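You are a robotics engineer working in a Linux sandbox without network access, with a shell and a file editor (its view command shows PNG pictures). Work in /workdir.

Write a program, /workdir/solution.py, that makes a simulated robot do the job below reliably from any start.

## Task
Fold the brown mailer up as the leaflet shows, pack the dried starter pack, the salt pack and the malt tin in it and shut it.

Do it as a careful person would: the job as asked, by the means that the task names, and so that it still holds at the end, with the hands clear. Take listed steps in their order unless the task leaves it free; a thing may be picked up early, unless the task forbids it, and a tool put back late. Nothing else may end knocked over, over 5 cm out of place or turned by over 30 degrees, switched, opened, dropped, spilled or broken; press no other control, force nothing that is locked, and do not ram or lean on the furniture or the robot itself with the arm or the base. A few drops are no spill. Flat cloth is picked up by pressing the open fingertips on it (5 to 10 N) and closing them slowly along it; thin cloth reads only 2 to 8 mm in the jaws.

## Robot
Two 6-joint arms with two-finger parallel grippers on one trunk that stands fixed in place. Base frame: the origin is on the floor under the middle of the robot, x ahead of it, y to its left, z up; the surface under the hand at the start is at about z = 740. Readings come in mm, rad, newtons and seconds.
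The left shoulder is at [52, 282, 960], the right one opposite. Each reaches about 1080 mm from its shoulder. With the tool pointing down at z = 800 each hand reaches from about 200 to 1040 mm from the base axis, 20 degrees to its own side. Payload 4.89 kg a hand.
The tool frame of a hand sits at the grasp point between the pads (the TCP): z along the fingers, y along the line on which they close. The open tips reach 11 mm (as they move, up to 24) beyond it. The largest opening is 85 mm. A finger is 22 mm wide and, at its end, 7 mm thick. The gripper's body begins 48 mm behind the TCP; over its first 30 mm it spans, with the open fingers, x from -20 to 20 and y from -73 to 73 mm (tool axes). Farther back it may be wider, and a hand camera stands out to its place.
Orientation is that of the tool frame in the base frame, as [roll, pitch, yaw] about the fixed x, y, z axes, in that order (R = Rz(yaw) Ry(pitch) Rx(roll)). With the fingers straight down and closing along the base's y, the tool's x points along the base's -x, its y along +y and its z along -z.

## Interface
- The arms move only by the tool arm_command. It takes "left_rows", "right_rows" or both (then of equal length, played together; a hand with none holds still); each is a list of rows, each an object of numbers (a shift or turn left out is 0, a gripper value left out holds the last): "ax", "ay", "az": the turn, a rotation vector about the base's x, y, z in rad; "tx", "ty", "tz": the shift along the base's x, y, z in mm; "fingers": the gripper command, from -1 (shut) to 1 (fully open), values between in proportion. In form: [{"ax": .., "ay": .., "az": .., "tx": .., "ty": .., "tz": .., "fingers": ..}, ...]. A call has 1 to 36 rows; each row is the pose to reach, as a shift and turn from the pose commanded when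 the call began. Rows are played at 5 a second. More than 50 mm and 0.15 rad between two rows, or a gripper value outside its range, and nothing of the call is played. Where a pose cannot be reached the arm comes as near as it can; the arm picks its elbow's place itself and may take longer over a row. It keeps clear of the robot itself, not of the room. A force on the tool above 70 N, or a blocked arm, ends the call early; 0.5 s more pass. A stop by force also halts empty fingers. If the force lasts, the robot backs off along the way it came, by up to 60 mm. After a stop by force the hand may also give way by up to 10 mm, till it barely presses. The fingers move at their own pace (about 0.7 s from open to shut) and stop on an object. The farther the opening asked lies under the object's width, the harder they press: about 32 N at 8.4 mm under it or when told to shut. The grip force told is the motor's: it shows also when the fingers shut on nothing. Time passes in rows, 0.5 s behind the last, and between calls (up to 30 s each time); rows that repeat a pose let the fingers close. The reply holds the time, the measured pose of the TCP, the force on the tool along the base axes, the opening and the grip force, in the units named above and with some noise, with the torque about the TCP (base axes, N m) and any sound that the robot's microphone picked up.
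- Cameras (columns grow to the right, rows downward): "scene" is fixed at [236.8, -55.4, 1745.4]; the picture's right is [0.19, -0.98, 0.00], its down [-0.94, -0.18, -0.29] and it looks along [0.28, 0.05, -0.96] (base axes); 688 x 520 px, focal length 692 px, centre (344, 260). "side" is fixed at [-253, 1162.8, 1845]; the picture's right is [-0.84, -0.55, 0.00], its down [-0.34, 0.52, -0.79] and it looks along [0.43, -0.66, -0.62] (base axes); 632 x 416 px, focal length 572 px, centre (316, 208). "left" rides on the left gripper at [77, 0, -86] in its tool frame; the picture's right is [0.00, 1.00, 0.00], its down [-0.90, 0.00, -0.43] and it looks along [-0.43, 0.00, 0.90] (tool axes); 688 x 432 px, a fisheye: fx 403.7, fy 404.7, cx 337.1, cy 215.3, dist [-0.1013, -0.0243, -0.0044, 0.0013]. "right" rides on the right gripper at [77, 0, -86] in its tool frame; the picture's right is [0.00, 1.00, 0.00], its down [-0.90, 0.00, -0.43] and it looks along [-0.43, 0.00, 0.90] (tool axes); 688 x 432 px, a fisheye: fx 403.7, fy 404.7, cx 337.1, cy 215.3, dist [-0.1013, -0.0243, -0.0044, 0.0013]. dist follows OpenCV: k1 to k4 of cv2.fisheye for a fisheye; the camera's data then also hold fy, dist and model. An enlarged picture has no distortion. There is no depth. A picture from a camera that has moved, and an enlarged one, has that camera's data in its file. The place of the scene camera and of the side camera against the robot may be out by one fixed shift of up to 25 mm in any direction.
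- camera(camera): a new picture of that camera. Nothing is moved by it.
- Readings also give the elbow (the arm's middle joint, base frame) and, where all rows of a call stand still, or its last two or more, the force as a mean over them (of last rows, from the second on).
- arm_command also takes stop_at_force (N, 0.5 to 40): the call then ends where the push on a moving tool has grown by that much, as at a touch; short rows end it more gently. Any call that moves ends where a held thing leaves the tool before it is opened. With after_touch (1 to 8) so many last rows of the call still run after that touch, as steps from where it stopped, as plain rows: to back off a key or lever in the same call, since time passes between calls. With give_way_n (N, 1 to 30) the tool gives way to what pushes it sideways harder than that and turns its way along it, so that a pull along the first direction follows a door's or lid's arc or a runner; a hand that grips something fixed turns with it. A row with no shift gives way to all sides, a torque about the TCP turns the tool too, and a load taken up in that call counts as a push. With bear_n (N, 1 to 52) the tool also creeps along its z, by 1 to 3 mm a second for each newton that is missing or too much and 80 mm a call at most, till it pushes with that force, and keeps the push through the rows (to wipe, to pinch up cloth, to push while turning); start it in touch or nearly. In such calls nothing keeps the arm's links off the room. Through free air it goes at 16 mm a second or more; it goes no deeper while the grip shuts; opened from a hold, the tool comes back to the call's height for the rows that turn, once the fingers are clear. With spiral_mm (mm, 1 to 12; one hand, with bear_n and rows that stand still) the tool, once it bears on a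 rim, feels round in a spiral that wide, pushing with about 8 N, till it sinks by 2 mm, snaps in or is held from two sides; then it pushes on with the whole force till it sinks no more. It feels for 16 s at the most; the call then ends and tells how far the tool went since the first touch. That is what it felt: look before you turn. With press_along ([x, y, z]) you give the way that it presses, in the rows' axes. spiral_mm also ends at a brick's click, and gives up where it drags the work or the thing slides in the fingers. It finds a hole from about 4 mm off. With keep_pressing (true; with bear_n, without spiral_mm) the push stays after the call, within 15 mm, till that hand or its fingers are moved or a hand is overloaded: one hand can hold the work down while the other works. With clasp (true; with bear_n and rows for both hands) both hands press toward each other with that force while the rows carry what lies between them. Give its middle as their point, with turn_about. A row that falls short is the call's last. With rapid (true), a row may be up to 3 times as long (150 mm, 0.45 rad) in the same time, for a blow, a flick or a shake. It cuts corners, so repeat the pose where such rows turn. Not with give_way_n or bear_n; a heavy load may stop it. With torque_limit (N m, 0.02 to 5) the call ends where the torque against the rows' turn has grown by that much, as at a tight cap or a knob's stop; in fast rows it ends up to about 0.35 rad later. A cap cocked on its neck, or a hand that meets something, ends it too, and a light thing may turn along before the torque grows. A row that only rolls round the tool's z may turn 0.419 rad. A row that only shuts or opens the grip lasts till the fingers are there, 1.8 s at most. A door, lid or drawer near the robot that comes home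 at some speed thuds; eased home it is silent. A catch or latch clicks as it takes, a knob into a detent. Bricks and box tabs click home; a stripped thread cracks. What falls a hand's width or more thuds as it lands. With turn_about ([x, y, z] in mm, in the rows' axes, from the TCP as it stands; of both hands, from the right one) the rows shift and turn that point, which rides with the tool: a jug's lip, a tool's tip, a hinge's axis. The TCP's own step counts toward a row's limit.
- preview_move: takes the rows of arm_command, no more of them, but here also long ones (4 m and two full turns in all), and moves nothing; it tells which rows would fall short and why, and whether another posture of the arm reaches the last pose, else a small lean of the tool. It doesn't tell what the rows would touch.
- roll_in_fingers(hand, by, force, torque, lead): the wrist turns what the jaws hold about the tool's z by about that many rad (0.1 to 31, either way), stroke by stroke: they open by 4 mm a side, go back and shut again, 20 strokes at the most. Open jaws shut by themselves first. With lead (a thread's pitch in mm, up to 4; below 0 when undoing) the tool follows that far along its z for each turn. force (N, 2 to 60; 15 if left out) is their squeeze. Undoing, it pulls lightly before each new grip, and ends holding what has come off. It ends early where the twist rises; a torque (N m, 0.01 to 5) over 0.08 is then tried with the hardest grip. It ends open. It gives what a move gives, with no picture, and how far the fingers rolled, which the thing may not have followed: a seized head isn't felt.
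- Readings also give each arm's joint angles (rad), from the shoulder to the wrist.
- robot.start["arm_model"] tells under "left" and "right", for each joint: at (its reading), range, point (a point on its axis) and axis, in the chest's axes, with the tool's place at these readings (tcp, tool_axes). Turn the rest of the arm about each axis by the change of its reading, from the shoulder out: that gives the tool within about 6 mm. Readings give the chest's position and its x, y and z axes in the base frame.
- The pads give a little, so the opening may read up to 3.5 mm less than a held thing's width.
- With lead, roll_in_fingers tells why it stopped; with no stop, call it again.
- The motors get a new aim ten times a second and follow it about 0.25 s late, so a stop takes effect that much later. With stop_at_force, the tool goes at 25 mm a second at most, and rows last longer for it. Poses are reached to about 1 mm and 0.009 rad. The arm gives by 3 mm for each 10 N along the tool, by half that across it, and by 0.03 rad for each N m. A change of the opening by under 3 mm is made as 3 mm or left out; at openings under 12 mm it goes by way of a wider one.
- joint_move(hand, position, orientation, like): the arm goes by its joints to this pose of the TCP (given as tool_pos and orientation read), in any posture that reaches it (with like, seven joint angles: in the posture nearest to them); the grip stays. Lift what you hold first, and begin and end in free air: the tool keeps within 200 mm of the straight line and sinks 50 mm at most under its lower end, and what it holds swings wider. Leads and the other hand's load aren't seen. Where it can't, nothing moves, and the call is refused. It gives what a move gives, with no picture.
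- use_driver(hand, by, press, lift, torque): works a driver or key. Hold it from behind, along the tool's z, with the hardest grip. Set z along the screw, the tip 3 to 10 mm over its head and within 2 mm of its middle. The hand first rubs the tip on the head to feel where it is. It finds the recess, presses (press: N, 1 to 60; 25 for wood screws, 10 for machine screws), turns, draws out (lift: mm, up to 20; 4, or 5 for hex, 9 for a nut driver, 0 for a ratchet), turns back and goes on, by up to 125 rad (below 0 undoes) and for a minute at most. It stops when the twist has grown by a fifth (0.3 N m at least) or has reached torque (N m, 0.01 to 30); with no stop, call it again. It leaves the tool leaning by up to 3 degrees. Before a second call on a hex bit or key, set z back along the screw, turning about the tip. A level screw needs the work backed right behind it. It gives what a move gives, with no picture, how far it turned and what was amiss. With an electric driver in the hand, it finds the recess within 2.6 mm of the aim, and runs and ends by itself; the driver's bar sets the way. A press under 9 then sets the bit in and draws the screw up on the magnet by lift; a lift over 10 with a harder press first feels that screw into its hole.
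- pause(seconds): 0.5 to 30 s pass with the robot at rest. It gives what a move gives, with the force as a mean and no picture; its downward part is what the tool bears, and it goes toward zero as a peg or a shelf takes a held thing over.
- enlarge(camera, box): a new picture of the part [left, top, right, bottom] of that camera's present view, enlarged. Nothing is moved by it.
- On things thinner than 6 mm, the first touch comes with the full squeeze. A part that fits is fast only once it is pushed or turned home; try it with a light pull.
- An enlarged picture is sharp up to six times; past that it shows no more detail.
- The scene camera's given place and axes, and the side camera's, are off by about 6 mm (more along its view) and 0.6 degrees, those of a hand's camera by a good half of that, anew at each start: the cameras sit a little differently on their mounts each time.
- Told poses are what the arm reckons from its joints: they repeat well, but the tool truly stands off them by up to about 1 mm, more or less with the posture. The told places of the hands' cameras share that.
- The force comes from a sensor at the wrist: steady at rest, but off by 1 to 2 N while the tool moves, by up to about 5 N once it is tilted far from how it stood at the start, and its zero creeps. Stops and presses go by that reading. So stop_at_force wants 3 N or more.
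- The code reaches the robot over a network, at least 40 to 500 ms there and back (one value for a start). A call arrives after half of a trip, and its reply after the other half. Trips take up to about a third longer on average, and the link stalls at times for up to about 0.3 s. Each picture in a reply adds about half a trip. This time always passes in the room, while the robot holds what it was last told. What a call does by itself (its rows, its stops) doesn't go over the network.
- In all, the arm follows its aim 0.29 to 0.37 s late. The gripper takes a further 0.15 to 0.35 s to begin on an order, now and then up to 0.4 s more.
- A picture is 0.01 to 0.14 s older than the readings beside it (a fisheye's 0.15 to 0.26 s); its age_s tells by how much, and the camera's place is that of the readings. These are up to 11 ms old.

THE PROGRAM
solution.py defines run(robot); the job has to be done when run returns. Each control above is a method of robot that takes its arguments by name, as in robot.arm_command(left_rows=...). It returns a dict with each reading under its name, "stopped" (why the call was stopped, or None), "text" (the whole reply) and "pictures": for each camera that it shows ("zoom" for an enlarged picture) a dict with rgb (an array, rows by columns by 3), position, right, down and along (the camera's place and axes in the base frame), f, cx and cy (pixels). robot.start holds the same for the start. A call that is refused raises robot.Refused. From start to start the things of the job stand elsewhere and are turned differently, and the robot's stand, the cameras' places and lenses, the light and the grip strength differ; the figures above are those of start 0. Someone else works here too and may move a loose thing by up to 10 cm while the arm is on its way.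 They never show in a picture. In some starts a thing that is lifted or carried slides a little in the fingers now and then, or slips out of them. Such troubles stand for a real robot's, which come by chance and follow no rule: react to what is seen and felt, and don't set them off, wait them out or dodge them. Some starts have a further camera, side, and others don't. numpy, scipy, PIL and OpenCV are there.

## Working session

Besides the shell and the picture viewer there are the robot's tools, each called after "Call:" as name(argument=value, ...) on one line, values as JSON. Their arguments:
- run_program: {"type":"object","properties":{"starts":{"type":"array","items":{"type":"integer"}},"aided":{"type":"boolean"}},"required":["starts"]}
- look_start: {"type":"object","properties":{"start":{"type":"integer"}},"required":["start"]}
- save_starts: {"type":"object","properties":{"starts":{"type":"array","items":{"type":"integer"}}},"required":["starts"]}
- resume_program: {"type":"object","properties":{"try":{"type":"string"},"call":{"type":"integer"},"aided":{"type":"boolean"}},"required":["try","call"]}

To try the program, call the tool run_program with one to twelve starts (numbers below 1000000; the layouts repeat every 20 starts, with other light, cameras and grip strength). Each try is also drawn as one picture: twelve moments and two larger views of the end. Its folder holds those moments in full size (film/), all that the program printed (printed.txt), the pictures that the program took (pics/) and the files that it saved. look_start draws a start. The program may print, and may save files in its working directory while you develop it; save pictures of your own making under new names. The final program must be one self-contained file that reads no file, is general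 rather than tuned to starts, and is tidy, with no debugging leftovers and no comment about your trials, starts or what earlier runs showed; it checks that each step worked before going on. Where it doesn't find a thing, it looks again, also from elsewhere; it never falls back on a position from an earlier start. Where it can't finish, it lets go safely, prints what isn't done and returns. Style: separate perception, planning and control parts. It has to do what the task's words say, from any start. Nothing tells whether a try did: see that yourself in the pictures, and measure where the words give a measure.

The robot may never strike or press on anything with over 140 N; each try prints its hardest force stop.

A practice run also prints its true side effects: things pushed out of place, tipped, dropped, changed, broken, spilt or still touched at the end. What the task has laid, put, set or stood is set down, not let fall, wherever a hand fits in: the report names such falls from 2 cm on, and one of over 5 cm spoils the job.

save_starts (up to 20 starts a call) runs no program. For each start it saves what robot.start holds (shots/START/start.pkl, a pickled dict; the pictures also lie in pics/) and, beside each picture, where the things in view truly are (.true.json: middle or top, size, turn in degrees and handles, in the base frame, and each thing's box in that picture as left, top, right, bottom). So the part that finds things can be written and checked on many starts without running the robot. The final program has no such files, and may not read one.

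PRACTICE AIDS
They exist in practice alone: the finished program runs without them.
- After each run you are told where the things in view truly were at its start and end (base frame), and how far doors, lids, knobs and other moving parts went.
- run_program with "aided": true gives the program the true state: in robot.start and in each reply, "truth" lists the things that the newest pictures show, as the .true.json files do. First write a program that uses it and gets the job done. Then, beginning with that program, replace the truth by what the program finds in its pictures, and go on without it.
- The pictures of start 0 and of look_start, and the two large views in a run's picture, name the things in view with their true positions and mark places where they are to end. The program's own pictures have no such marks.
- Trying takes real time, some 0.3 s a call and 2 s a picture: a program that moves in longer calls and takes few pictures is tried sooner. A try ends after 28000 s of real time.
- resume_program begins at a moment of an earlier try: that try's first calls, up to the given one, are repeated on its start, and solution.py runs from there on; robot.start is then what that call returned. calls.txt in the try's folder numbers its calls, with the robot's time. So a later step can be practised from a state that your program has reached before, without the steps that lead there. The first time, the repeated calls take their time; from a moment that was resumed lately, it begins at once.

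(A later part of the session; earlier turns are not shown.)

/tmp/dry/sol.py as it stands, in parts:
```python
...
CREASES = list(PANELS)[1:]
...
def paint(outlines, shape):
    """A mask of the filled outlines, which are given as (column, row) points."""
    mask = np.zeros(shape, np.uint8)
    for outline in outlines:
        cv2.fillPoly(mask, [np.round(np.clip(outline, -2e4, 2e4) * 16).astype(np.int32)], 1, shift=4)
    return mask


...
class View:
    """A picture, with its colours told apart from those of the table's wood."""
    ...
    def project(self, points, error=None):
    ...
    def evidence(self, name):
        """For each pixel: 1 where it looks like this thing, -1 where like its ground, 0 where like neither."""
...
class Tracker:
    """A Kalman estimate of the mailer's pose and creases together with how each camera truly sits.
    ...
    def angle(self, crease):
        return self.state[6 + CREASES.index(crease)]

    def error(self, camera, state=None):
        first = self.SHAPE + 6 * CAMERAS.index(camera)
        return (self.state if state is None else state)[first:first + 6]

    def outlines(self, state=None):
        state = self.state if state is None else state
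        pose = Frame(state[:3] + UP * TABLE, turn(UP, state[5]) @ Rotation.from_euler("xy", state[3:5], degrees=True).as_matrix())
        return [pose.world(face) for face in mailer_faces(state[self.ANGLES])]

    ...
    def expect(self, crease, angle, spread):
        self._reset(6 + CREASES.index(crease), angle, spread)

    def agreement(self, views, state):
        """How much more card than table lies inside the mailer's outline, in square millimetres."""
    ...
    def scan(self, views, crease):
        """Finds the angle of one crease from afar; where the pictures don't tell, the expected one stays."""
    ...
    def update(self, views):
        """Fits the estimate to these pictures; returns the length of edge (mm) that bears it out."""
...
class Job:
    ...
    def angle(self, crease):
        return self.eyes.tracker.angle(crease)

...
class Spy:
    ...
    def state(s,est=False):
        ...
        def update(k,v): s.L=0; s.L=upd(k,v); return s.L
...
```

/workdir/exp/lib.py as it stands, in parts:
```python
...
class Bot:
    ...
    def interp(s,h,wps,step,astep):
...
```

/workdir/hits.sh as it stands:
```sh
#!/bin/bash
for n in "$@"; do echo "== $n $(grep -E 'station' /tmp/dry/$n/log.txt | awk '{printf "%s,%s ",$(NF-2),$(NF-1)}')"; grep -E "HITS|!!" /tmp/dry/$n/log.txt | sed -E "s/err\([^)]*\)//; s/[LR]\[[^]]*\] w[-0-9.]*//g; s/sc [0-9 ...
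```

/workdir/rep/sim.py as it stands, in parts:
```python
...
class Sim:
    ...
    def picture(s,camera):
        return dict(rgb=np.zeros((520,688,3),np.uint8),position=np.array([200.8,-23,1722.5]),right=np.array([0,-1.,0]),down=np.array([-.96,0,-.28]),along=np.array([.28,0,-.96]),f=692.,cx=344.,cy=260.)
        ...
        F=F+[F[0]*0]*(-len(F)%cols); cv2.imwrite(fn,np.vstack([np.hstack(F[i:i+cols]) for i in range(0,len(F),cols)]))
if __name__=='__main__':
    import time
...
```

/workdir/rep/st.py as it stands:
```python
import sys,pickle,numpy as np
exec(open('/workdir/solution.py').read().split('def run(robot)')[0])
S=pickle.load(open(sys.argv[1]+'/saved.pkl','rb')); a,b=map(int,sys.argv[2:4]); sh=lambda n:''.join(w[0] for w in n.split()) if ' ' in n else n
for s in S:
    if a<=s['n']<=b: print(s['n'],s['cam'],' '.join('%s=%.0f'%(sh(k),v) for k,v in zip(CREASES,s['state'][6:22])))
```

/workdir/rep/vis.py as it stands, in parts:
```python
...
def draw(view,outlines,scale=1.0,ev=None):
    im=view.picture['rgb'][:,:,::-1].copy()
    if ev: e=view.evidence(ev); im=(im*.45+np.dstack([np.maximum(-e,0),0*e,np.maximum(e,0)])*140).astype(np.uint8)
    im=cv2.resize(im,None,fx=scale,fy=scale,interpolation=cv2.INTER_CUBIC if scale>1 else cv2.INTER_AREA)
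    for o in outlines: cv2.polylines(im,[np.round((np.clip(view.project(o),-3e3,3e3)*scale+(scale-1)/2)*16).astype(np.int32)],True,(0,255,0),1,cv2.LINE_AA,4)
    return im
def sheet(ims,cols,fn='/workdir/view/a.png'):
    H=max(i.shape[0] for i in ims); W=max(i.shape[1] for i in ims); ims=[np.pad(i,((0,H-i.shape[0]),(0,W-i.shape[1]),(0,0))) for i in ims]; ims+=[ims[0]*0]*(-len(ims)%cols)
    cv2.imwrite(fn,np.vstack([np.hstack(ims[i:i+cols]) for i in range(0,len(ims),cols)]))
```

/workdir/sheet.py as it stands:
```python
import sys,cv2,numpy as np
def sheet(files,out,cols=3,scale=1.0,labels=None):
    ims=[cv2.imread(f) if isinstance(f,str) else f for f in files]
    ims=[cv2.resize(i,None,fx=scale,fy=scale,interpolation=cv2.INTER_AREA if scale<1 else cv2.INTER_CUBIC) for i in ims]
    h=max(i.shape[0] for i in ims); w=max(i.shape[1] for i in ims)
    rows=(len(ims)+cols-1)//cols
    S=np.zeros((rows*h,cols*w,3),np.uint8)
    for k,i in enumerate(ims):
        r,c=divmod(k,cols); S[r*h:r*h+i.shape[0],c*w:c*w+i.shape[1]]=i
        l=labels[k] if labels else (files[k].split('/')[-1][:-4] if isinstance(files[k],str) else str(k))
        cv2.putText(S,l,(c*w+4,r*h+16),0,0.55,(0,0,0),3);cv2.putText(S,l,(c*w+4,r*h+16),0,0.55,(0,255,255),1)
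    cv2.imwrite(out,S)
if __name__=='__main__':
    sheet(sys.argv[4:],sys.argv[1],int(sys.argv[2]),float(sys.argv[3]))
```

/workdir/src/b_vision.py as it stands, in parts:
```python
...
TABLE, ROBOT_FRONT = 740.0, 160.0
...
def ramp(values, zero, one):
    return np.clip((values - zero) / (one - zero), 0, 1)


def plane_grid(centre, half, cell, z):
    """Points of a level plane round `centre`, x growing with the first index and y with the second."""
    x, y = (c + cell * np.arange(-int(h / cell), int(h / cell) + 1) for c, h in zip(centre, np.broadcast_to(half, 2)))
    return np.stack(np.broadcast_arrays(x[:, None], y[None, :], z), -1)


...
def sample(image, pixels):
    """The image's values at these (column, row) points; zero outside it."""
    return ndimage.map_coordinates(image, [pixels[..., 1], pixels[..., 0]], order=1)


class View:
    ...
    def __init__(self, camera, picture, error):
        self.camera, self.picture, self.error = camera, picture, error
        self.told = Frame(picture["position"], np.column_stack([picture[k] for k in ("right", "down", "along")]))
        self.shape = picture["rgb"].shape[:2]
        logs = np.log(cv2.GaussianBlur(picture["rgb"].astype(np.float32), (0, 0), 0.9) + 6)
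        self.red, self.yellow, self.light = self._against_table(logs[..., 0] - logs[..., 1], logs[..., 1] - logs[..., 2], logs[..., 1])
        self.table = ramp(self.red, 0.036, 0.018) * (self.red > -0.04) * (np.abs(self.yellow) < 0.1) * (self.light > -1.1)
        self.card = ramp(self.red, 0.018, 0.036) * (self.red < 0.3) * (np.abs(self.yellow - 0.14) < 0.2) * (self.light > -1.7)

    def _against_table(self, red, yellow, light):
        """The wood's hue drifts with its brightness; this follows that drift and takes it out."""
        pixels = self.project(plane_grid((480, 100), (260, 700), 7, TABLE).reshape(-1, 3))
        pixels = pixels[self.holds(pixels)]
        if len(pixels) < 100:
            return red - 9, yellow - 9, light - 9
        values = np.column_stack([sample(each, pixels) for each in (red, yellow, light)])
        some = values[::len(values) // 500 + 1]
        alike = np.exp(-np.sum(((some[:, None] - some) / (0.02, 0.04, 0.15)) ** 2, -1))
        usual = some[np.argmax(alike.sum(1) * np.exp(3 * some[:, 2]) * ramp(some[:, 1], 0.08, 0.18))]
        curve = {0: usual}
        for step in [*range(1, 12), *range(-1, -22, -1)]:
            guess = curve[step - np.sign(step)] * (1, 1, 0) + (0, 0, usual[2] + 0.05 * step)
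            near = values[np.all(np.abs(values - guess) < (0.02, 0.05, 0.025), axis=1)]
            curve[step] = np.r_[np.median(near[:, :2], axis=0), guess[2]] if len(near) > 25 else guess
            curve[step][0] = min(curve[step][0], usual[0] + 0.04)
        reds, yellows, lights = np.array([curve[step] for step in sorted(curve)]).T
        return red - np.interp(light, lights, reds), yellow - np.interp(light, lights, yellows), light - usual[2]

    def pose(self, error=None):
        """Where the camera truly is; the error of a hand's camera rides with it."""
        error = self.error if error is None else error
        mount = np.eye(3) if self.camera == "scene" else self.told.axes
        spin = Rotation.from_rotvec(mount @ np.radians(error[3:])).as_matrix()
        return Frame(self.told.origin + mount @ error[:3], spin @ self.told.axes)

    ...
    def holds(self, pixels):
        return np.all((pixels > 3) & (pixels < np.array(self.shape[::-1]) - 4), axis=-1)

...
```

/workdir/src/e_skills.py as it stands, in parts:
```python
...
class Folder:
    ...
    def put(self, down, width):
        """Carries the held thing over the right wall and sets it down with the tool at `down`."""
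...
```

```bash
cd /workdir/runs/027_start58/pics && ls *.png | tr '\n' ' ' | tail -c 330; python3 ../../../sheet.py ../../../view/a.png 3 0.6 314_zoom.png 315_left.png 322_zoom.png
```

```text
 233_right.png 237_zoom.png 238_left.png 239_right.png 246_zoom.png 247_left.png 256_zoom.png 257_left.png 263_zoom.png 266_zoom.png 267_left.png 268_right.png 277_zoom.png 278_left.png 287_zoom.png 288_left.png 294_zoom.png 297_zoom.png 298_left.png 299_right.png 305_zoom.png 306_left.png 314_zoom.png 315_left.png 322_zoom.png 
```

View /workdir/view/a.png

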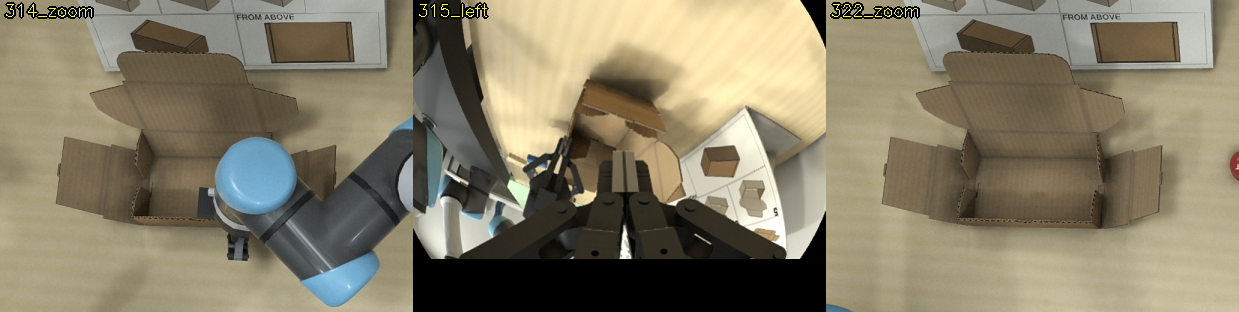

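```bash
cd /workdir && cat rep/vis.py | head -40; cat runs/027_start58/pics/315_left.json | head -c 600
```

```text
"""Offline helpers for the vision tests."""
import sys,pickle,time,json,glob,numpy as np,cv2
np.set_printoptions(precision=1,suppress=True,linewidth=200)
for p in ['a_geometry','b_vision']: exec(compile(open(f'/workdir/src/{p}.py').read(),p,'exec'),globals())
def truth(n):
    T={}
    for f in glob.glob(f'/workdir/shots/{n}/pics/*.true.json'):
        t=json.load(open(f)); T.update({x['name']:x for x in (t if isinstance(t,list) else t['things'])})
    return T
def draw(view,outlines,scale=1.0,ev=None):
    im=view.picture['rgb'][:,:,::-1].copy()
    if ev: e=view.evidence(ev); im=(im*.45+np.dstack([np.maximum(-e,0),0*e,np.maximum(e,0)])*140).astype(np.uint8)
    im=cv2.resize(im,None,fx=scale,fy=scale,interpolation=cv2.INTER_CUBIC if scale>1 else cv2.INTER_AREA)
    for o in outlines: cv2.polylines(im,[np.round((np.clip(view.project(o),-3e3,3e3)*scale+(scale-1)/2)*16).astype(np.int32)],True,(0,255,0),1,cv2.LINE_AA,4)
    return im
def sheet(ims,cols,fn='/workdir/view/a.png'):
    H=max(i.shape[0] for i in ims); W=max(i.shape[1] for i in ims); ims=[np.pad(i,((0,H-i.shape[0]),(0,W-i.shape[1]),(0,0))) for i in ims]; ims+=[ims[0]*0]*(-len(ims)%cols)
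    cv2.imwrite(fn,np.vstack([np.hstack(ims[i:i+cols]) for i in range(0,len(ims),cols)]))
{"position": [422.7, 627.6, 967.5], "right": [0.9363, 0.2854, -0.2044], "down": [0.3161, -0.4318, 0.8448], "along": [0.1528, -0.8556, -0.4945], "f": 403.7, "cx": 337.1, "cy": 215.3, "fy": 404.7, "dist": [-0.1013, -0.0243, -0.0044, 0.0013], "model": "fisheye", "age_s": 0.244}
```

```bash
cd /workdir && cat > rep/relook.py <<'E'
"""relook.py rundir n [creases]: repeats the look whose last picture is call n, from the saved state; draws evidence."""
from vis import *
import os
def load(d):
    S=pickle.load(open(d+'/saved.pkl','rb')); F=sorted(glob.glob(d+'/pics/*.png'),key=lambda f:int(f.split('/')[-1].split('_')[0]))
    F=[f for f in F if not f.split('/')[-1].startswith('000')]; assert len(F)==len(S),(len(F),len(S)); return S,F
def pic(f):
    p={k:(np.array(v) if isinstance(v,list) else v) for k,v in json.load(open(f[:-3]+'json')).items()}; p['rgb']=cv2.imread(f)[:,:,::-1].copy(); return p
def views(d,n):
    S,F=load(d); i=[k for k,s in enumerate(S) if s['n']==n][0]; j=i
    while S[j]['cam']!='scene': j-=1
    T=Tracker(); T.state[:]=S[j]['state']; T.covariance[22:,22:]*=0.1
    return T,[View(S[k]['cam'],pic(F[k]),T.error(S[k]['cam'])) for k in range(j,i+1)],S[i]['truth']
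if __name__=='__main__':
    T,V_,tr=views(sys.argv[1],int(sys.argv[2])); cre=sys.argv[3:]; before={c:T.angle(c) for c in cre}; T.put(T.frame)
    for c in cre:
        T.expect(c,before[c],5.); idx=6+CREASES.index(c)
        for v in V_:
            o=[]
            for a in range(0,101,7): s=T.state.copy(); s[idx]=a; o.append(T.agreement([v],s))
            print(c,v.camera,(np.array(o)-max(o)).round().astype(int))
        T.scan(V_,c); print('scan',T.angle(c))
    print('L',T.update(V_),{c:round(T.angle(c)) for c in CREASES})
    sheet([draw(v,T.outlines(),.75,'mailer') for v in V_],3)
E
./r rep/relook.py runs/027_start58 274 "left outer"
```

```text
left outer scene [ -3486  -3161  -3135  -2909  -2496  -1840   -939      0  -1156  -2671  -4327  -6002  -7639  -9293 -10768]
left outer left [-7080 -5028 -2252     0 -1722 -4019 -4353 -4272 -4699 -4832 -4886 -4899 -4916 -4976 -5027]
scan 21.0
L 830.0 {'front': 89, 'back': 70, 'lid': 3, 'flap': 1, 'left back ear': 86, 'left front ear': 91, 'left wing': 1, 'left outer': 21, 'left top': 2, 'left inner': 2, 'right back ear': 86, 'right front ear': 89, 'right wing': 1, 'right outer': 43, 'right top': 2, 'right inner': 2}
```

View /workdir/view/a.png

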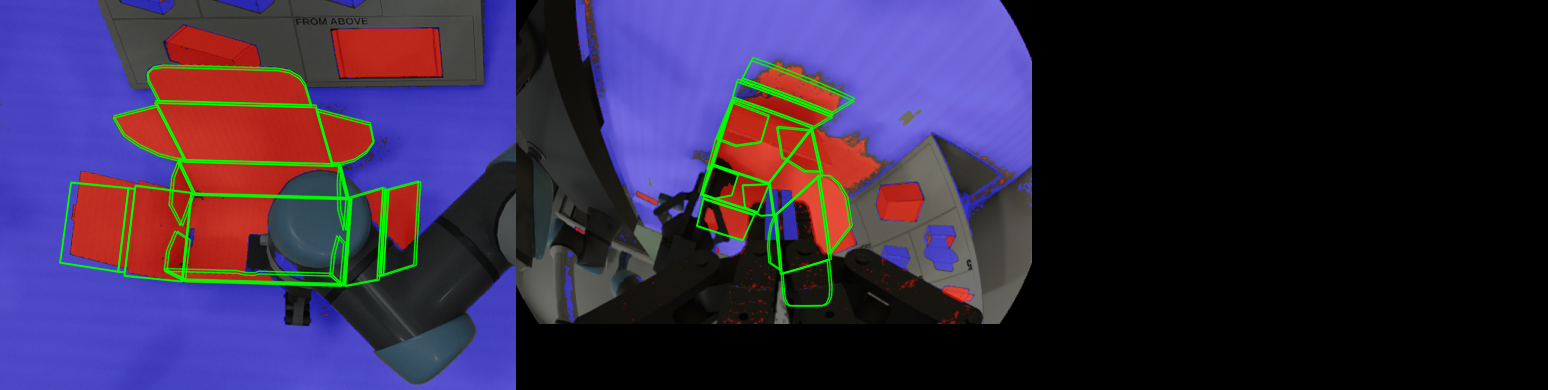

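```bash
cd /workdir && cat > /tmp/v1.py <<'E'
from relook import *
np.set_printoptions(precision=3)
for d,n in (('runs/027_start58',274),('runs/027_start36',None),('runs/027_start23',None)):
    S,F=load(d)
    if n is None: n=[s['n'] for s in S if s['cam']=='left'][12]
    T,V_,tr=views(d,n); v=V_[-1]; rgb=cv2.GaussianBlur(v.picture['rgb'].astype(np.float32),(0,0),.9); lg=np.log(rgb+6)
    R,Y,L=lg[...,0]-lg[...,1],lg[...,1]-lg[...,2],lg[...,1]
    m=paint([v.project(o) for o in T.outlines()],v.shape); out=(cv2.dilate(m,np.ones((61,61),np.uint8))>0)&(cv2.dilate(m,np.ones((15,15),np.uint8))==0)&(Y>.15); ins=(cv2.erode(m,np.ones((9,9),np.uint8))>0)&(Y>.25)
    print(d,n,v.camera)
    for g in range(40,256,20):
        o=[]
        for k in (out,ins):
            s=k&(rgb[...,1]>=g)&(rgb[...,1]<g+20); o.append('%5d r%.3f y%.3f rel%.3f R%3.0f'%(s.sum(),np.median(R[s]),np.median(Y[s]),np.median(v.red[s]),np.median(rgb[...,0][s])) if s.sum()>40 else ' '*34)
        print(g,*o,sep=' | ')
E
./r /tmp/v1.py
```

```text
runs/027_start58 274 left
40 |  5526 r0.090 y0.254 rel0.008 R 51 |  5435 r0.099 y0.273 rel0.017 R 52
60 |   684 r0.129 y0.308 rel0.048 R 79 |  3344 r0.249 y0.439 rel0.168 R 89
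80 |   849 r0.119 y0.305 rel0.038 R103 |  5349 r0.269 y0.503 rel0.187 R118
100 |  1339 r0.121 y0.306 rel0.038 R126 |  2247 r0.165 y0.309 rel0.082 R127
120 |  2371 r0.118 y0.299 rel0.040 R144 |  1497 r0.164 y0.306 rel0.086 R155
140 |   774 r0.109 y0.291 rel0.031 R167 |  2176 r0.150 y0.294 rel0.072 R177
160 |   856 r0.100 y0.284 rel0.020 R188 |  3052 r0.141 y0.300 rel0.063 R194
180 |  1814 r0.092 y0.260 rel0.008 R211 |                                   
200 |  3401 r0.088 y0.245 rel0.001 R232 |                                   
220 |   709 r0.085 y0.242 rel-0.001 R244 |                                   
240 |                                    |                                   
runs/027_start36 170 left
40 |   550 r0.119 y0.213 rel0.014 R 59 |  5797 r0.284 y0.446 rel0.181 R 71
60 |   835 r0.143 y0.271 rel0.035 R 89 |  3635 r0.183 y0.275 rel0.076 R 91
80 |  1670 r0.140 y0.273 rel0.033 R 97 |  9350 r0.180 y0.274 rel0.075 R104
100 |   806 r0.125 y0.244 rel0.015 R127 | 12851 r0.175 y0.271 rel0.067 R135
120 |  2056 r0.118 y0.245 rel0.004 R147 |   165 r0.173 y0.272 rel0.057 R145
140 |  7642 r0.107 y0.240 rel-0.000 R174 |                                   
160 |  7328 r0.105 y0.230 rel-0.002 R182 |                                   
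180 |                                    |                                   
200 |                                    |                                   
220 |                                    |                                   
240 |                                    |                                   
runs/027_start23 178 left
40 |   412 r0.083 y0.180 rel-0.042 R 50 |  5834 r0.255 y0.422 rel0.130 R 65
60 |  1161 r0.120 y0.252 rel-0.005 R 81 |  6618 r0.157 y0.268 rel0.032 R 83
80 |  1705 r0.121 y0.256 rel-0.001 R 98 |  9286 r0.156 y0.261 rel0.038 R111
100 |  1715 r0.104 y0.231 rel-0.001 R126 |  2955 r0.159 y0.262 rel0.048 R121
120 |  7321 r0.090 y0.231 rel0.000 R148 |                                   
140 |  9659 r0.086 y0.217 rel0.003 R159 |                                   
160 |   352 r0.082 y0.203 rel0.000 R177 |                                   
180 |                                    |                                   
200 |                                    |                                   
220 |                                    |                                   
240 |                                    |                                   
```

```bash
cd /workdir && cat > rep/evalcol.py <<'E'
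from relook import *
from multiprocessing import Pool
def one(d):
    S,F=load(d); res={}
    for i,s in enumerate(S[:-1]):
        if i<8 or F[i].endswith('scene.png') or (i%2 and len(S)>60): continue
        j=i+1
        while j<len(S)-1 and S[j]['cam']!='scene': j+=1
        T=Tracker(); T.state[:]=S[j]['state']
        if np.abs(S[j]['state'][:22]-s['state'][:22]).max()>6 or abs(T.state[0])<1: continue
        v=View(s['cam'],pic(F[i]),T.error(s['cam'])); rgb=cv2.GaussianBlur(v.picture['rgb'].astype(np.float32),(0,0),.9); lg=np.log(rgb+6); Y=lg[...,1]-lg[...,2]
        m=paint([v.project(o) for o in T.outlines()],v.shape); wood=(rgb[...,1]>55)&(v.yellow>-.09)&(v.yellow<.34)&(v.red<.3)&(v.red>-.05)
        out=(cv2.dilate(m,np.ones((41,41),np.uint8))>0)&(cv2.dilate(m,np.ones((13,13),np.uint8))==0)&wood; ins=(cv2.erode(m,np.ones((9,9),np.uint8))>0)&wood
        if out.sum()>1500 and ins.sum()>1500: res.setdefault(s['cam'],[]).append((v.card[out].mean(),v.table[ins].mean(),s['n']))
    return d[5:]+' '+' | '.join('%s %.0f/%.0f max %.0f/%.0f@%d,%d'%(c[0],*(100*np.mean(r,0)[:2]),*(100*np.max(r,0)[:2]),*np.array(r)[np.argmax(r,0)[:2],2]) for c,r in sorted(res.items()))
if __name__=='__main__': print('\n'.join(Pool(2).map(one,sys.argv[1:])))
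E
export OMP_NUM_THREADS=1; time ./r rep/evalcol.py runs/026_start{21,26,34} runs/027_start{36,23,58,22,39}
```

```text
026_start21 l 3/5 max 7/20@118,175 | r 1/13 max 1/25@337,337 | s 0/8 max 0/25@315,295
026_start26 l 4/5 max 11/9@111,37 | r 0/6 max 1/10@89,150 | s 0/1 max 1/2@242,143
026_start34 l 7/4 max 14/9@175,175 | r 1/6 max 1/12@97,160 | s 1/2 max 2/5@276,187
027_start36 l 7/6 max 27/13@179,179 | r 1/15 max 1/39@99,360 | s 0/8 max 0/24@242,320
027_start23 l 1/11 max 3/24@291,324 | r 1/10 max 1/17@224,137 | s 0/7 max 1/17@42,354
027_start58 l 12/5 max 45/9@239,239 | r 3/4 max 9/8@203,203 | s 2/0 max 4/1@196,196
027_start22 s 0/1 max 1/1@47,38
027_start39 s 6/1 max 8/1@47,51
real	0m3.354s
user	0m5.730s
sys	0m0.207s
```

```bash
cd /workdir && cp src/b_vision.py /tmp/b0.py && export OMP_NUM_THREADS=1 && python3 - <<'E'
s=open('/tmp/b0.py').read()
s=s.replace("""        pixels = pixels[self.holds(pixels)]
        if len(pixels) < 100:
            return""","""        pixels = pixels[self.holds(pixels)]
        if self.camera != "scene":
            pixels = np.mgrid[180:510:3, 20:300:3].reshape(2, -1).T
        if len(pixels) < 100:
            return""")
open('src/b_vision.py','w').write(s)
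E
./r rep/evalcol.py runs/026_start{21,26,34} runs/027_start{36,23,58}; cp /tmp/b0.py src/b_vision.py; cat > /tmp/v2.py <<'E'
from relook import *
ims=[]
for d,n in (('runs/027_start58',239),('runs/027_start36',179),('runs/027_start36',360),('runs/027_start23',324)):
    T,V_,tr=views(d,n); ims.append(draw(V_[-1],T.outlines()[::2],.55,'mailer')); ims.append(cv2.resize(V_[-1].picture['rgb'][:,:,::-1],None,fx=.55,fy=.55,interpolation=cv2.INTER_AREA))
sheet(ims,4)
E
./r /tmp/v2.py
```

```text
026_start21 l 1/9 max 2/22@175,175 | r 1/14 max 1/24@337,337 | s 0/8 max 0/25@315,295
026_start26 l 1/6 max 2/10@167,167 | r 0/6 max 1/9@89,150 | s 0/1 max 1/2@242,143
026_start34 l 2/9 max 6/13@175,175 | r 0/12 max 1/15@97,160 | s 1/2 max 2/5@276,187
027_start36 l 3/6 max 8/11@179,179 | r 1/15 max 1/39@99,360 | s 0/8 max 0/24@242,320
027_start23 l 1/11 max 3/22@291,324 | r 1/16 max 1/25@224,103 | s 0/7 max 1/17@42,354
027_start58 l 25/6 max 93/12@66,265 | r 3/5 max 9/10@203,203 | s 2/0 max 4/1@196,196
```

View /workdir/view/a.png

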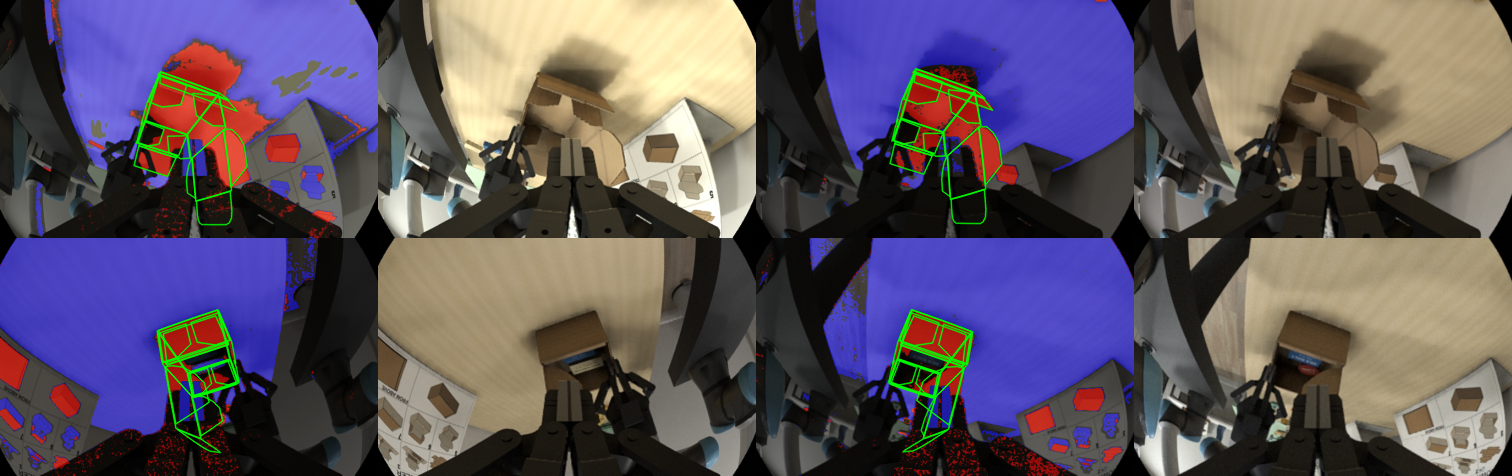

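```bash
cd /workdir && export OMP_NUM_THREADS=1 && python3 - <<'E'
s=open('/tmp/b0.py').read()
old=s[s.index("        logs = np.log(cv2.GaussianBlur"):s.index("        self.table = ramp(self.red")]
new='''        smooth = cv2.GaussianBlur(picture["rgb"].astype(np.float32), (0, 0), 0.9)
        red, green, blue = np.moveaxis(np.log(smooth + 6), -1, 0)
        self.red, self.yellow, self.light = self._against_table(red - green, green - blue, green, smooth[..., 0] > 248)
'''
s=s.replace(old,new)
old=s[s.index("    def _against_table("):s.index("    def pose(self, error")]
new='''    def _against_table(self, red, yellow, light, glaring):
        """The wood's hue drifts with its brightness; this follows that drift and takes it out."""
        def colours(pixels):
            pixels = pixels[self.holds(pixels) & (sample(glaring * 1.0, pixels) == 0)]
            return np.column_stack([sample(each, pixels) for each in (red, yellow, light)])

        values = colours(self.project(plane_grid((480, 100), (260, 700), 7, TABLE).reshape(-1, 3)))
        if len(values) < 100:
            return red - 9, yellow - 9, light - 9
        some = values[::len(values) // 500 + 1]
        alike = np.exp(-np.sum(((some[:, None] - some) / (0.02, 0.04, 0.15)) ** 2, -1))
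        usual = some[np.argmax(alike.sum(1) * np.exp(3 * some[:, 2]) * ramp(some[:, 1], 0.08, 0.18))]
        if self.camera != "scene":  # a fisheye's dim rim would pass for shadow
            values = colours(np.mgrid[180:510:3, 20:300:3].reshape(2, -1).T)
        curve = {0: usual}
        for step in [*range(1, 12), *range(-1, -22, -1)]:
            guess = curve[step - np.sign(step)] * (1, 1, 0) + (0, 0, usual[2] + 0.05 * step)
            near = values[np.all(np.abs(values - guess) < (0.02, 0.05, 0.025), axis=1)]
            curve[step] = np.r_[np.median(near[:, :2], axis=0), guess[2]] if len(near) > 25 else guess
            curve[step][0] = min(curve[step][0], usual[0] + 0.04)
        reds, yellows, lights = np.array([curve[step] for step in sorted(curve)]).T
        red, yellow = red - np.interp(light, lights, reds), yellow - np.interp(light, lights, yellows)
        return np.where(glaring, np.maximum(red, 0), red), yellow, light - usual[2]

'''
s=s.replace(old,new)
open('src/b_vision.py','w').write(s)
E
./r rep/evalcol.py runs/026_start{21,26,34} runs/027_start{36,23,58}; ./r rep/relook.py runs/027_start58 274 "left outer" | cut -c1-200; ls /tmp/*.py /workdir/rep/*.py | tr '\n' ' '
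```

```text
026_start21 l 1/10 max 2/20@175,175 | r 1/15 max 1/25@337,337 | s 0/8 max 0/25@315,295
026_start26 l 1/7 max 2/10@167,167 | r 0/6 max 1/9@89,150 | s 0/1 max 1/2@242,143
026_start34 l 2/10 max 5/15@175,175 | r 0/12 max 1/15@97,160 | s 1/2 max 2/5@276,187
027_start36 l 3/6 max 8/11@179,179 | r 1/15 max 1/39@99,360 | s 0/8 max 0/24@242,320
027_start23 l 1/11 max 3/21@291,324 | r 1/16 max 1/24@224,103 | s 0/7 max 1/17@42,354
027_start58 l 2/7 max 4/12@66,239 | r 3/5 max 9/10@203,203 | s 2/0 max 4/1@196,196
left outer scene [ -3486  -3161  -3135  -2909  -2496  -1840   -939      0  -1156  -2671  -4327  -6002  -7639  -9293 -10768]
left outer left [-15183 -13438 -11004  -7986  -4390  -1027   -616      0   -364   -453   -504   -513   -528   -552   -569]
scan 49.0
L 1315.0 {'front': 89, 'back': 70, 'lid': 3, 'flap': 1, 'left back ear': 86, 'left front ear': 91, 'left wing': 1, 'left outer': 47, 'left top': 2, 'left inner': 2, 'right back ear': 86, 'right front 
/tmp/b0.py /tmp/e_fold.py /tmp/f2.py /tmp/foot.py /tmp/g1.py /tmp/g2.py /tmp/g3.py /tmp/g4.py /tmp/g5.py /tmp/h1.py /tmp/h2.py /tmp/h3.py /tmp/k1.py /tmp/k2.py /tmp/k3.py /tmp/k4.py /tmp/lay.py /tmp/p1.py /tmp/p2.py /tmp/p3.py /tmp/p4.py /tmp/p5.py /tmp/p6.py /tmp/p7.py /tmp/t0.py /tmp/t1.py /tmp/t2.py /tmp/t3.py /tmp/t4.py /tmp/t5.py /tmp/t6.py /tmp/t7.py /tmp/t8.py /tmp/v1.py /tmp/v2.py /tmp/x_aid.py /tmp/x_prev.py /workdir/rep/arm.py /workdir/rep/clear.py /workdir/rep/dev.py /workdir/rep/dry.py /workdir/rep/evalcol.py /workdir/rep/feas.py /workdir/rep/full.py /workdir/rep/map.py /workdir/rep/relook.py /workdir/rep/seen.py /workdir/rep/sim.py /workdir/rep/st.py /workdir/rep/vis.py 
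```

```bash
cd /workdir && L(){ cut -c1-200 runs/027_start$1/log.txt | sed -E 's/sc [0-9.,]*$//'; }; L 23 | grep -nE "!!|>|slide|plan|station|roll|seat" | cut -d: -f2-; L 23 | tail -32; echo; L 36 | awk '$1>=235' | grep -vE "look.*\) *$"
```

```text
  21 t 45 plan right 60 [ 1.7 -4.7 -8.7] 
  45 t 94 station walls 392 302 -90 
  45 t 94 plan slide right 12 of 12 392 302 -90 
  51 t115   slide right err(-0.1 -3.3 -1.0) fw=56  
  59 t137 !! hold_front the right hand did not get hold of the card err(3.2 -22.4 0.8) fw=67 R[-0.1  3.5  9.7] w8.8 
  59 t137 !! fold_front_wall the right hand did not get hold of the card err(3.2 -22.4 0.8) R[-0.1  3.5  9.7] w8.8 
 103 t260 station sides 504 334 -90 
 203 t437   roll right err(1.5 0.1 -0.4) rwt=99 row=90 riw=55 rbe=90 L[1.6 0.8 6. ] w2.8 R[-2.7 -0.8  0.4] w52.5  
 205 t442     > heard: click 
 207 t449   seat right err(0.4 1.1 -0.4) riw=97 rwt=84 L[2.1 0.5 6. ] w2.8 R[-1.5 -0.8 -0.4] w9.4  
 215 t467   roll left err(0.5 0.0 0.5) lwt=99 low=90 liw=52 lbe=90 L[2.5 0.5 2.1] w52.5 R[-2.  -0.6  0. ] w9.4  
 217 t472     > heard: click 
 219 t478   seat left err(0.4 0.2 0.2) liw=96 lwt=84 L[-0.3  0.2 -0.7] w9.4 R[ 1.  -0.9 -0.3] w9.4  
 292 t589 station lid 416 206 -90 
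 368 t755 !! tuck_in the flap did not go in err(-1.4 66.7 0.0) tilt75 tf=47 fw=91 lid=77 L[-1.5 -1.2  0.2] w0.0 
 369 t756     > stopped in row 3 (right hand): the held thing left the tool; the commanded pose is now the measured one 
 269 t554 inside drie True [('malt', array([51.2, 23.7, 11. ]), 0), ('drie', array([-48. ,  -1.6,  11. ]), 0), ('salt', array([298.3, -65.2,   8. ]), 0)] 
 272 t558 thing salt 430 38 -88 err [-2.  -0.5] -1 
 276 t564   pick  err(1.3 -0.1 0.3) w39.9 
 278 t564 look 507 334 -92 L1885 err(1.3 -0.3 0.4) 
 284 t575   put  err(1.5 -0.3 0.3)  
 287 t580 inside salt True [('malt', array([51.4, 23.7, 11. ]), 0), ('drie', array([-47.8,  -1.6,  11. ]), 0), ('salt', array([ 6.1,  3.2, 11. ]), 0)] 
 292 t589 station lid 416 206 -90 
 297 t598 look 507 334 -92 L2825 err(1.3 -0.3 0.2) 
 302 t607   hold_front right err(1.8 0.4 -0.0) R[ 1.7 -1.1  4.5] w2.8  
 304 t607 look 506 334 -92 L1550 err(1.4 -0.2 0.1) 
 306 t614   carry right err(1.2 -0.9 0.1) R[-1.8 -0.1  4.7] w2.8  
 309 t618 look 416 205 -90 L1520 err(1.8 -1.1 -0.2) 
 315 t639   fold_flap  err(1.8 -0.9 -0.0) bw=91 R[ 0.2 -0.6  3.7] w2.8  
 317 t639 look 415 205 -90 L1475 err(1.6 -1.3 -0.2) 
 321 t653   fold_wing left err(1.3 -1.7 0.1) llw=91 R[ 2.1 -0.6  4.7] w3.1  
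 324 t655 look 416 205 -90 L1370 err(1.7 -0.7 -0.2) 
 330 t661 look 416 205 -90 L2490 err(2.2 -0.9 -0.1) 
 334 t671   hold_under_flap left err(2.2 0.1 -0.1) L[-0.4 -0.2  5.5] w2.8  
 336 t671 look 415 205 -90 L1350 err(2.2 -1.2 -0.1) 
 340 t684   fold_wing right err(2.4 -1.6 -0.4) L[-2.2  0.1  5.9] w2.8  
 343 t687 look 415 204 -90 L1365 err(2.8 -1.1 -0.3) 
 345 t698   carry left err(2.9 -1.2 -0.0) L[ 0.8 -0.1  0.6] w2.8  
 348 t703 look 412 205 0 L1255 err(-1.3 -2.3 -0.0) 
 354 t719 look 412 205 -0 L1440 err(-1.4 -2.2 -0.0) 
 358 t730   back_stop  err(-1.5 1.1 -0.2) rlw=90 L[-1.5 -0.   0. ] w0.0  
 359 t730 look 412 202 0 L1330 err(-1.3 -2.0 -0.2) 
 368 t755 !! tuck_in the flap did not go in err(-1.4 66.7 0.0) tilt75 tf=47 fw=91 lid=77 L[-1.5 -1.2  0.2] w0.0 
 369 t756     > stopped in row 3 (right hand): the held thing left the tool; the commanded pose is now the measured one 
 376 t772 look 413 123 4 L1300 err(-2.0 -2.2 0.2) 
 377 t772 look 413 123 4 L1305 err(-1.9 -2.0 0.3) 
 378 t772 look 413 123 4 L1295 err(-1.7 -2.0 0.3) 
 378 t772 end err(-1.7 -2.0 0.3) 

 235 t493     > stopped in row 4 (right hand): the held thing left the tool; the commanded pose is now the measured one 
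 236 t494 !! put the thing slipped out of the fingers err(-0.1 -0.6 -0.0) 
 242 t506 inside malt False [('malt', array([215., -12.,   8.]), 0), ('drie', array([500.,  34.,   8.]), 0), ('salt', array([284., -70.,   8.]), 0)] sc -0.11
 245 t512 thing malt None None 
 252 t527 thing malt 468 70 -90 err [-2.5 -2. ] 7 
 256 t534   pick  err(0.1 -0.7 -0.2) w45.6 
 263 t544   put  err(0.2 -0.6 -0.2)  
 266 t551   shove  err(-0.3 -0.6 -0.2)  
 269 t555 inside malt True [('malt', array([49.1, 23.2, 11. ]), 0), ('drie', array([499. ,  37.5,   8. ]), 0), ('salt', array([283.7, -68. ,   8. ]), 0)] 
 272 t560 thing drie 514 -215 -157 err [-2.5 -2. ] -1 
 276 t568   pick  err(-0.5 -0.5 -0.6) w44.4 
 283 t579   put  err(0.0 -0.7 -0.2)  
 286 t586   shove  err(0.0 -0.7 -0.2)  
 289 t590 inside drie True [('malt', array([49.1, 23.2, 11. ]), 0), ('drie', array([-49.7,  -3.5,  11. ]), 0), ('salt', array([283.7, -68. ,   8. ]), 0)] 
 292 t593 thing salt 412 2 -20 err [-0.5 -0.5] 0 
 296 t600   pick  err(-0.0 -0.6 -0.1) w40.0 
 303 t612   put  err(0.0 -0.7 -0.1)  
 306 t616 inside salt True [('malt', array([49.1, 23.2, 11. ]), 0), ('drie', array([-52.8,  -2.5,  11. ]), 0), ('salt', array([ 5.2,  2.9, 11. ]), 0)] 
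 310 t622 station lid 416 206 -90 
 315 t631 look 481 286 -91 L2640 err(-0.2 -0.6 -0.1) [low~84/90] 
 319 t639   hold_front right err(-0.1 -0.8 0.3) R[ 0.6 -1.   4.5] w3.2  
 323 t645   carry right err(0.7 -0.8 -0.2) R[-1.5 -1.   3.4] w3.2  
 332 t670   fold_flap  err(-0.1 -0.8 -0.0) R[-0.  -0.5  5.1] w2.8  
 338 t683   fold_wing left err(-0.6 -2.0 0.2) llw=90 R[1.8 0.5 4.3] w3.2  
 351 t701   hold_under_flap left err(-0.6 1.2 0.4) L[-0.6  0.6  4.3] w2.8  
 357 t714   fold_wing right err(-0.0 -1.4 -0.3) L[-1.4  1.1  4.1] w3.2  
 362 t729   carry left err(-0.1 -1.2 -0.0) L[-0.5  1.7  8.4] w2.8  
 375 t762   back_stop  err(-1.0 0.9 -0.1) rlw=91 L[ 2.6  1.6 -2.4] w0.0  
 382 t780   tuck_in  err(-2.1 1.8 -0.2) tf=105 lid=59 L[ 2.7  1.2 -2.8] w0.0  
 386 t798   press_lid  err(-2.1 2.0 -0.2) lid=91 L[ 2.6  1.2 -2.7] w0.0  
 391 t805 look 416 205 -0 L2950 err(-1.0 0.7 -0.1) tf=89 [tf~76/89] 
 393 t814 end err(-1.0 0.9 -0.1) 
```

```bash
cd /workdir/runs/027_start23 && ls film | tr '\n' ' '; tail -22 calls.txt | cut -c1-160; ls pics/*.png | tail -8 | tr '\n' ' '; python3 ../../rep/st.py . 312 378 | cut -c1-75 | grep scene;  python3 - <<'E'
import pickle
for s in pickle.load(open('saved.pkl','rb')):
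    if s['n']>=312 and s['cam']=='scene': print(s['n'],{k:round(v['now']) for k,v in s['truth'].items() if k in('lid','tuck flap','left lid wing','right lid wing','back wall')},'rw',s['state'][6+12].round())
E
```

```text
00_0s.png 01_26s.png 02_51s.png 03_87s.png 04_133s.png 05_169s.png 06_260s.png 07_330s.png 08_466s.png 09_580s.png 10_729s.png 11_773s.png 357 729.4 s arm_command
358 730.3 s arm_command
359 730.5 s enlarge
360 736.3 s arm_command
361 737.8 s arm_command
362 741.5 s arm_command
363 742.9 s arm_command
364 745.4 s arm_command
365 747.3 s arm_command
366 749.8 s arm_command
367 752.4 s arm_command
368 754.9 s arm_command
369 756.1 s arm_command
370 757.0 s arm_command
371 758.0 s arm_command
372 763.5 s arm_command
373 765.2 s arm_command
374 766.5 s arm_command
375 772.0 s arm_command
376 772.1 s enlarge
377 772.6 s enlarge
378 773.0 s enlarge
pics/385_right.png pics/390_zoom.png pics/391_right.png pics/397_zoom.png pics/403_zoom.png pics/421_zoom.png pics/422_zoom.png pics/423_zoom.png 316 scene front=89 back=89 lid=3 flap=46 lbe=90 lfe=90 lw=0 lo=89 lt=89 li=
323 scene front=89 back=90 lid=3 flap=39 lbe=90 lfe=90 lw=93 lo=89 lt=89 li
328 scene front=89 back=88 lid=2 flap=39 lbe=90 lfe=90 lw=92 lo=89 lt=89 li
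335 scene front=88 back=88 lid=1 flap=39 lbe=90 lfe=90 lw=91 lo=89 lt=89 li
342 scene front=88 back=88 lid=1 flap=39 lbe=90 lfe=90 lw=90 lo=89 lt=89 li
347 scene front=88 back=88 lid=1 flap=40 lbe=90 lfe=90 lw=89 lo=89 lt=89 li
354 scene front=88 back=88 lid=1 flap=39 lbe=90 lfe=90 lw=92 lo=90 lt=89 li
359 scene front=88 back=88 lid=1 flap=39 lbe=90 lfe=90 lw=92 lo=89 lt=89 li
376 scene front=88 back=88 lid=1 flap=39 lbe=90 lfe=90 lw=92 lo=89 lt=89 li
377 scene front=88 back=90 lid=45 flap=38 lbe=90 lfe=90 lw=92 lo=88 lt=89 l
378 scene front=88 back=91 lid=35 flap=38 lbe=90 lfe=90 lw=92 lo=88 lt=89 l
316 {'back wall': 91, 'right lid wing': 0, 'lid': 0} rw 1.0
323 {'back wall': 90, 'right lid wing': 0, 'lid': -1} rw 1.0
328 {'right lid wing': 0, 'left lid wing': 91} rw 1.0
335 {'back wall': 90, 'left lid wing': 91, 'lid': -1} rw 1.0
342 {'back wall': 89, 'left lid wing': 91, 'lid': -1} rw 93.0
347 {'back wall': 89, 'left lid wing': 91, 'lid': -1} rw 93.0
354 {} rw 90.0
359 {'back wall': 90, 'lid': -1, 'left lid wing': 91, 'right lid wing': 90} rw 89.0
376 {} rw 89.0
377 {} rw 89.0
378 {} rw 89.0
```

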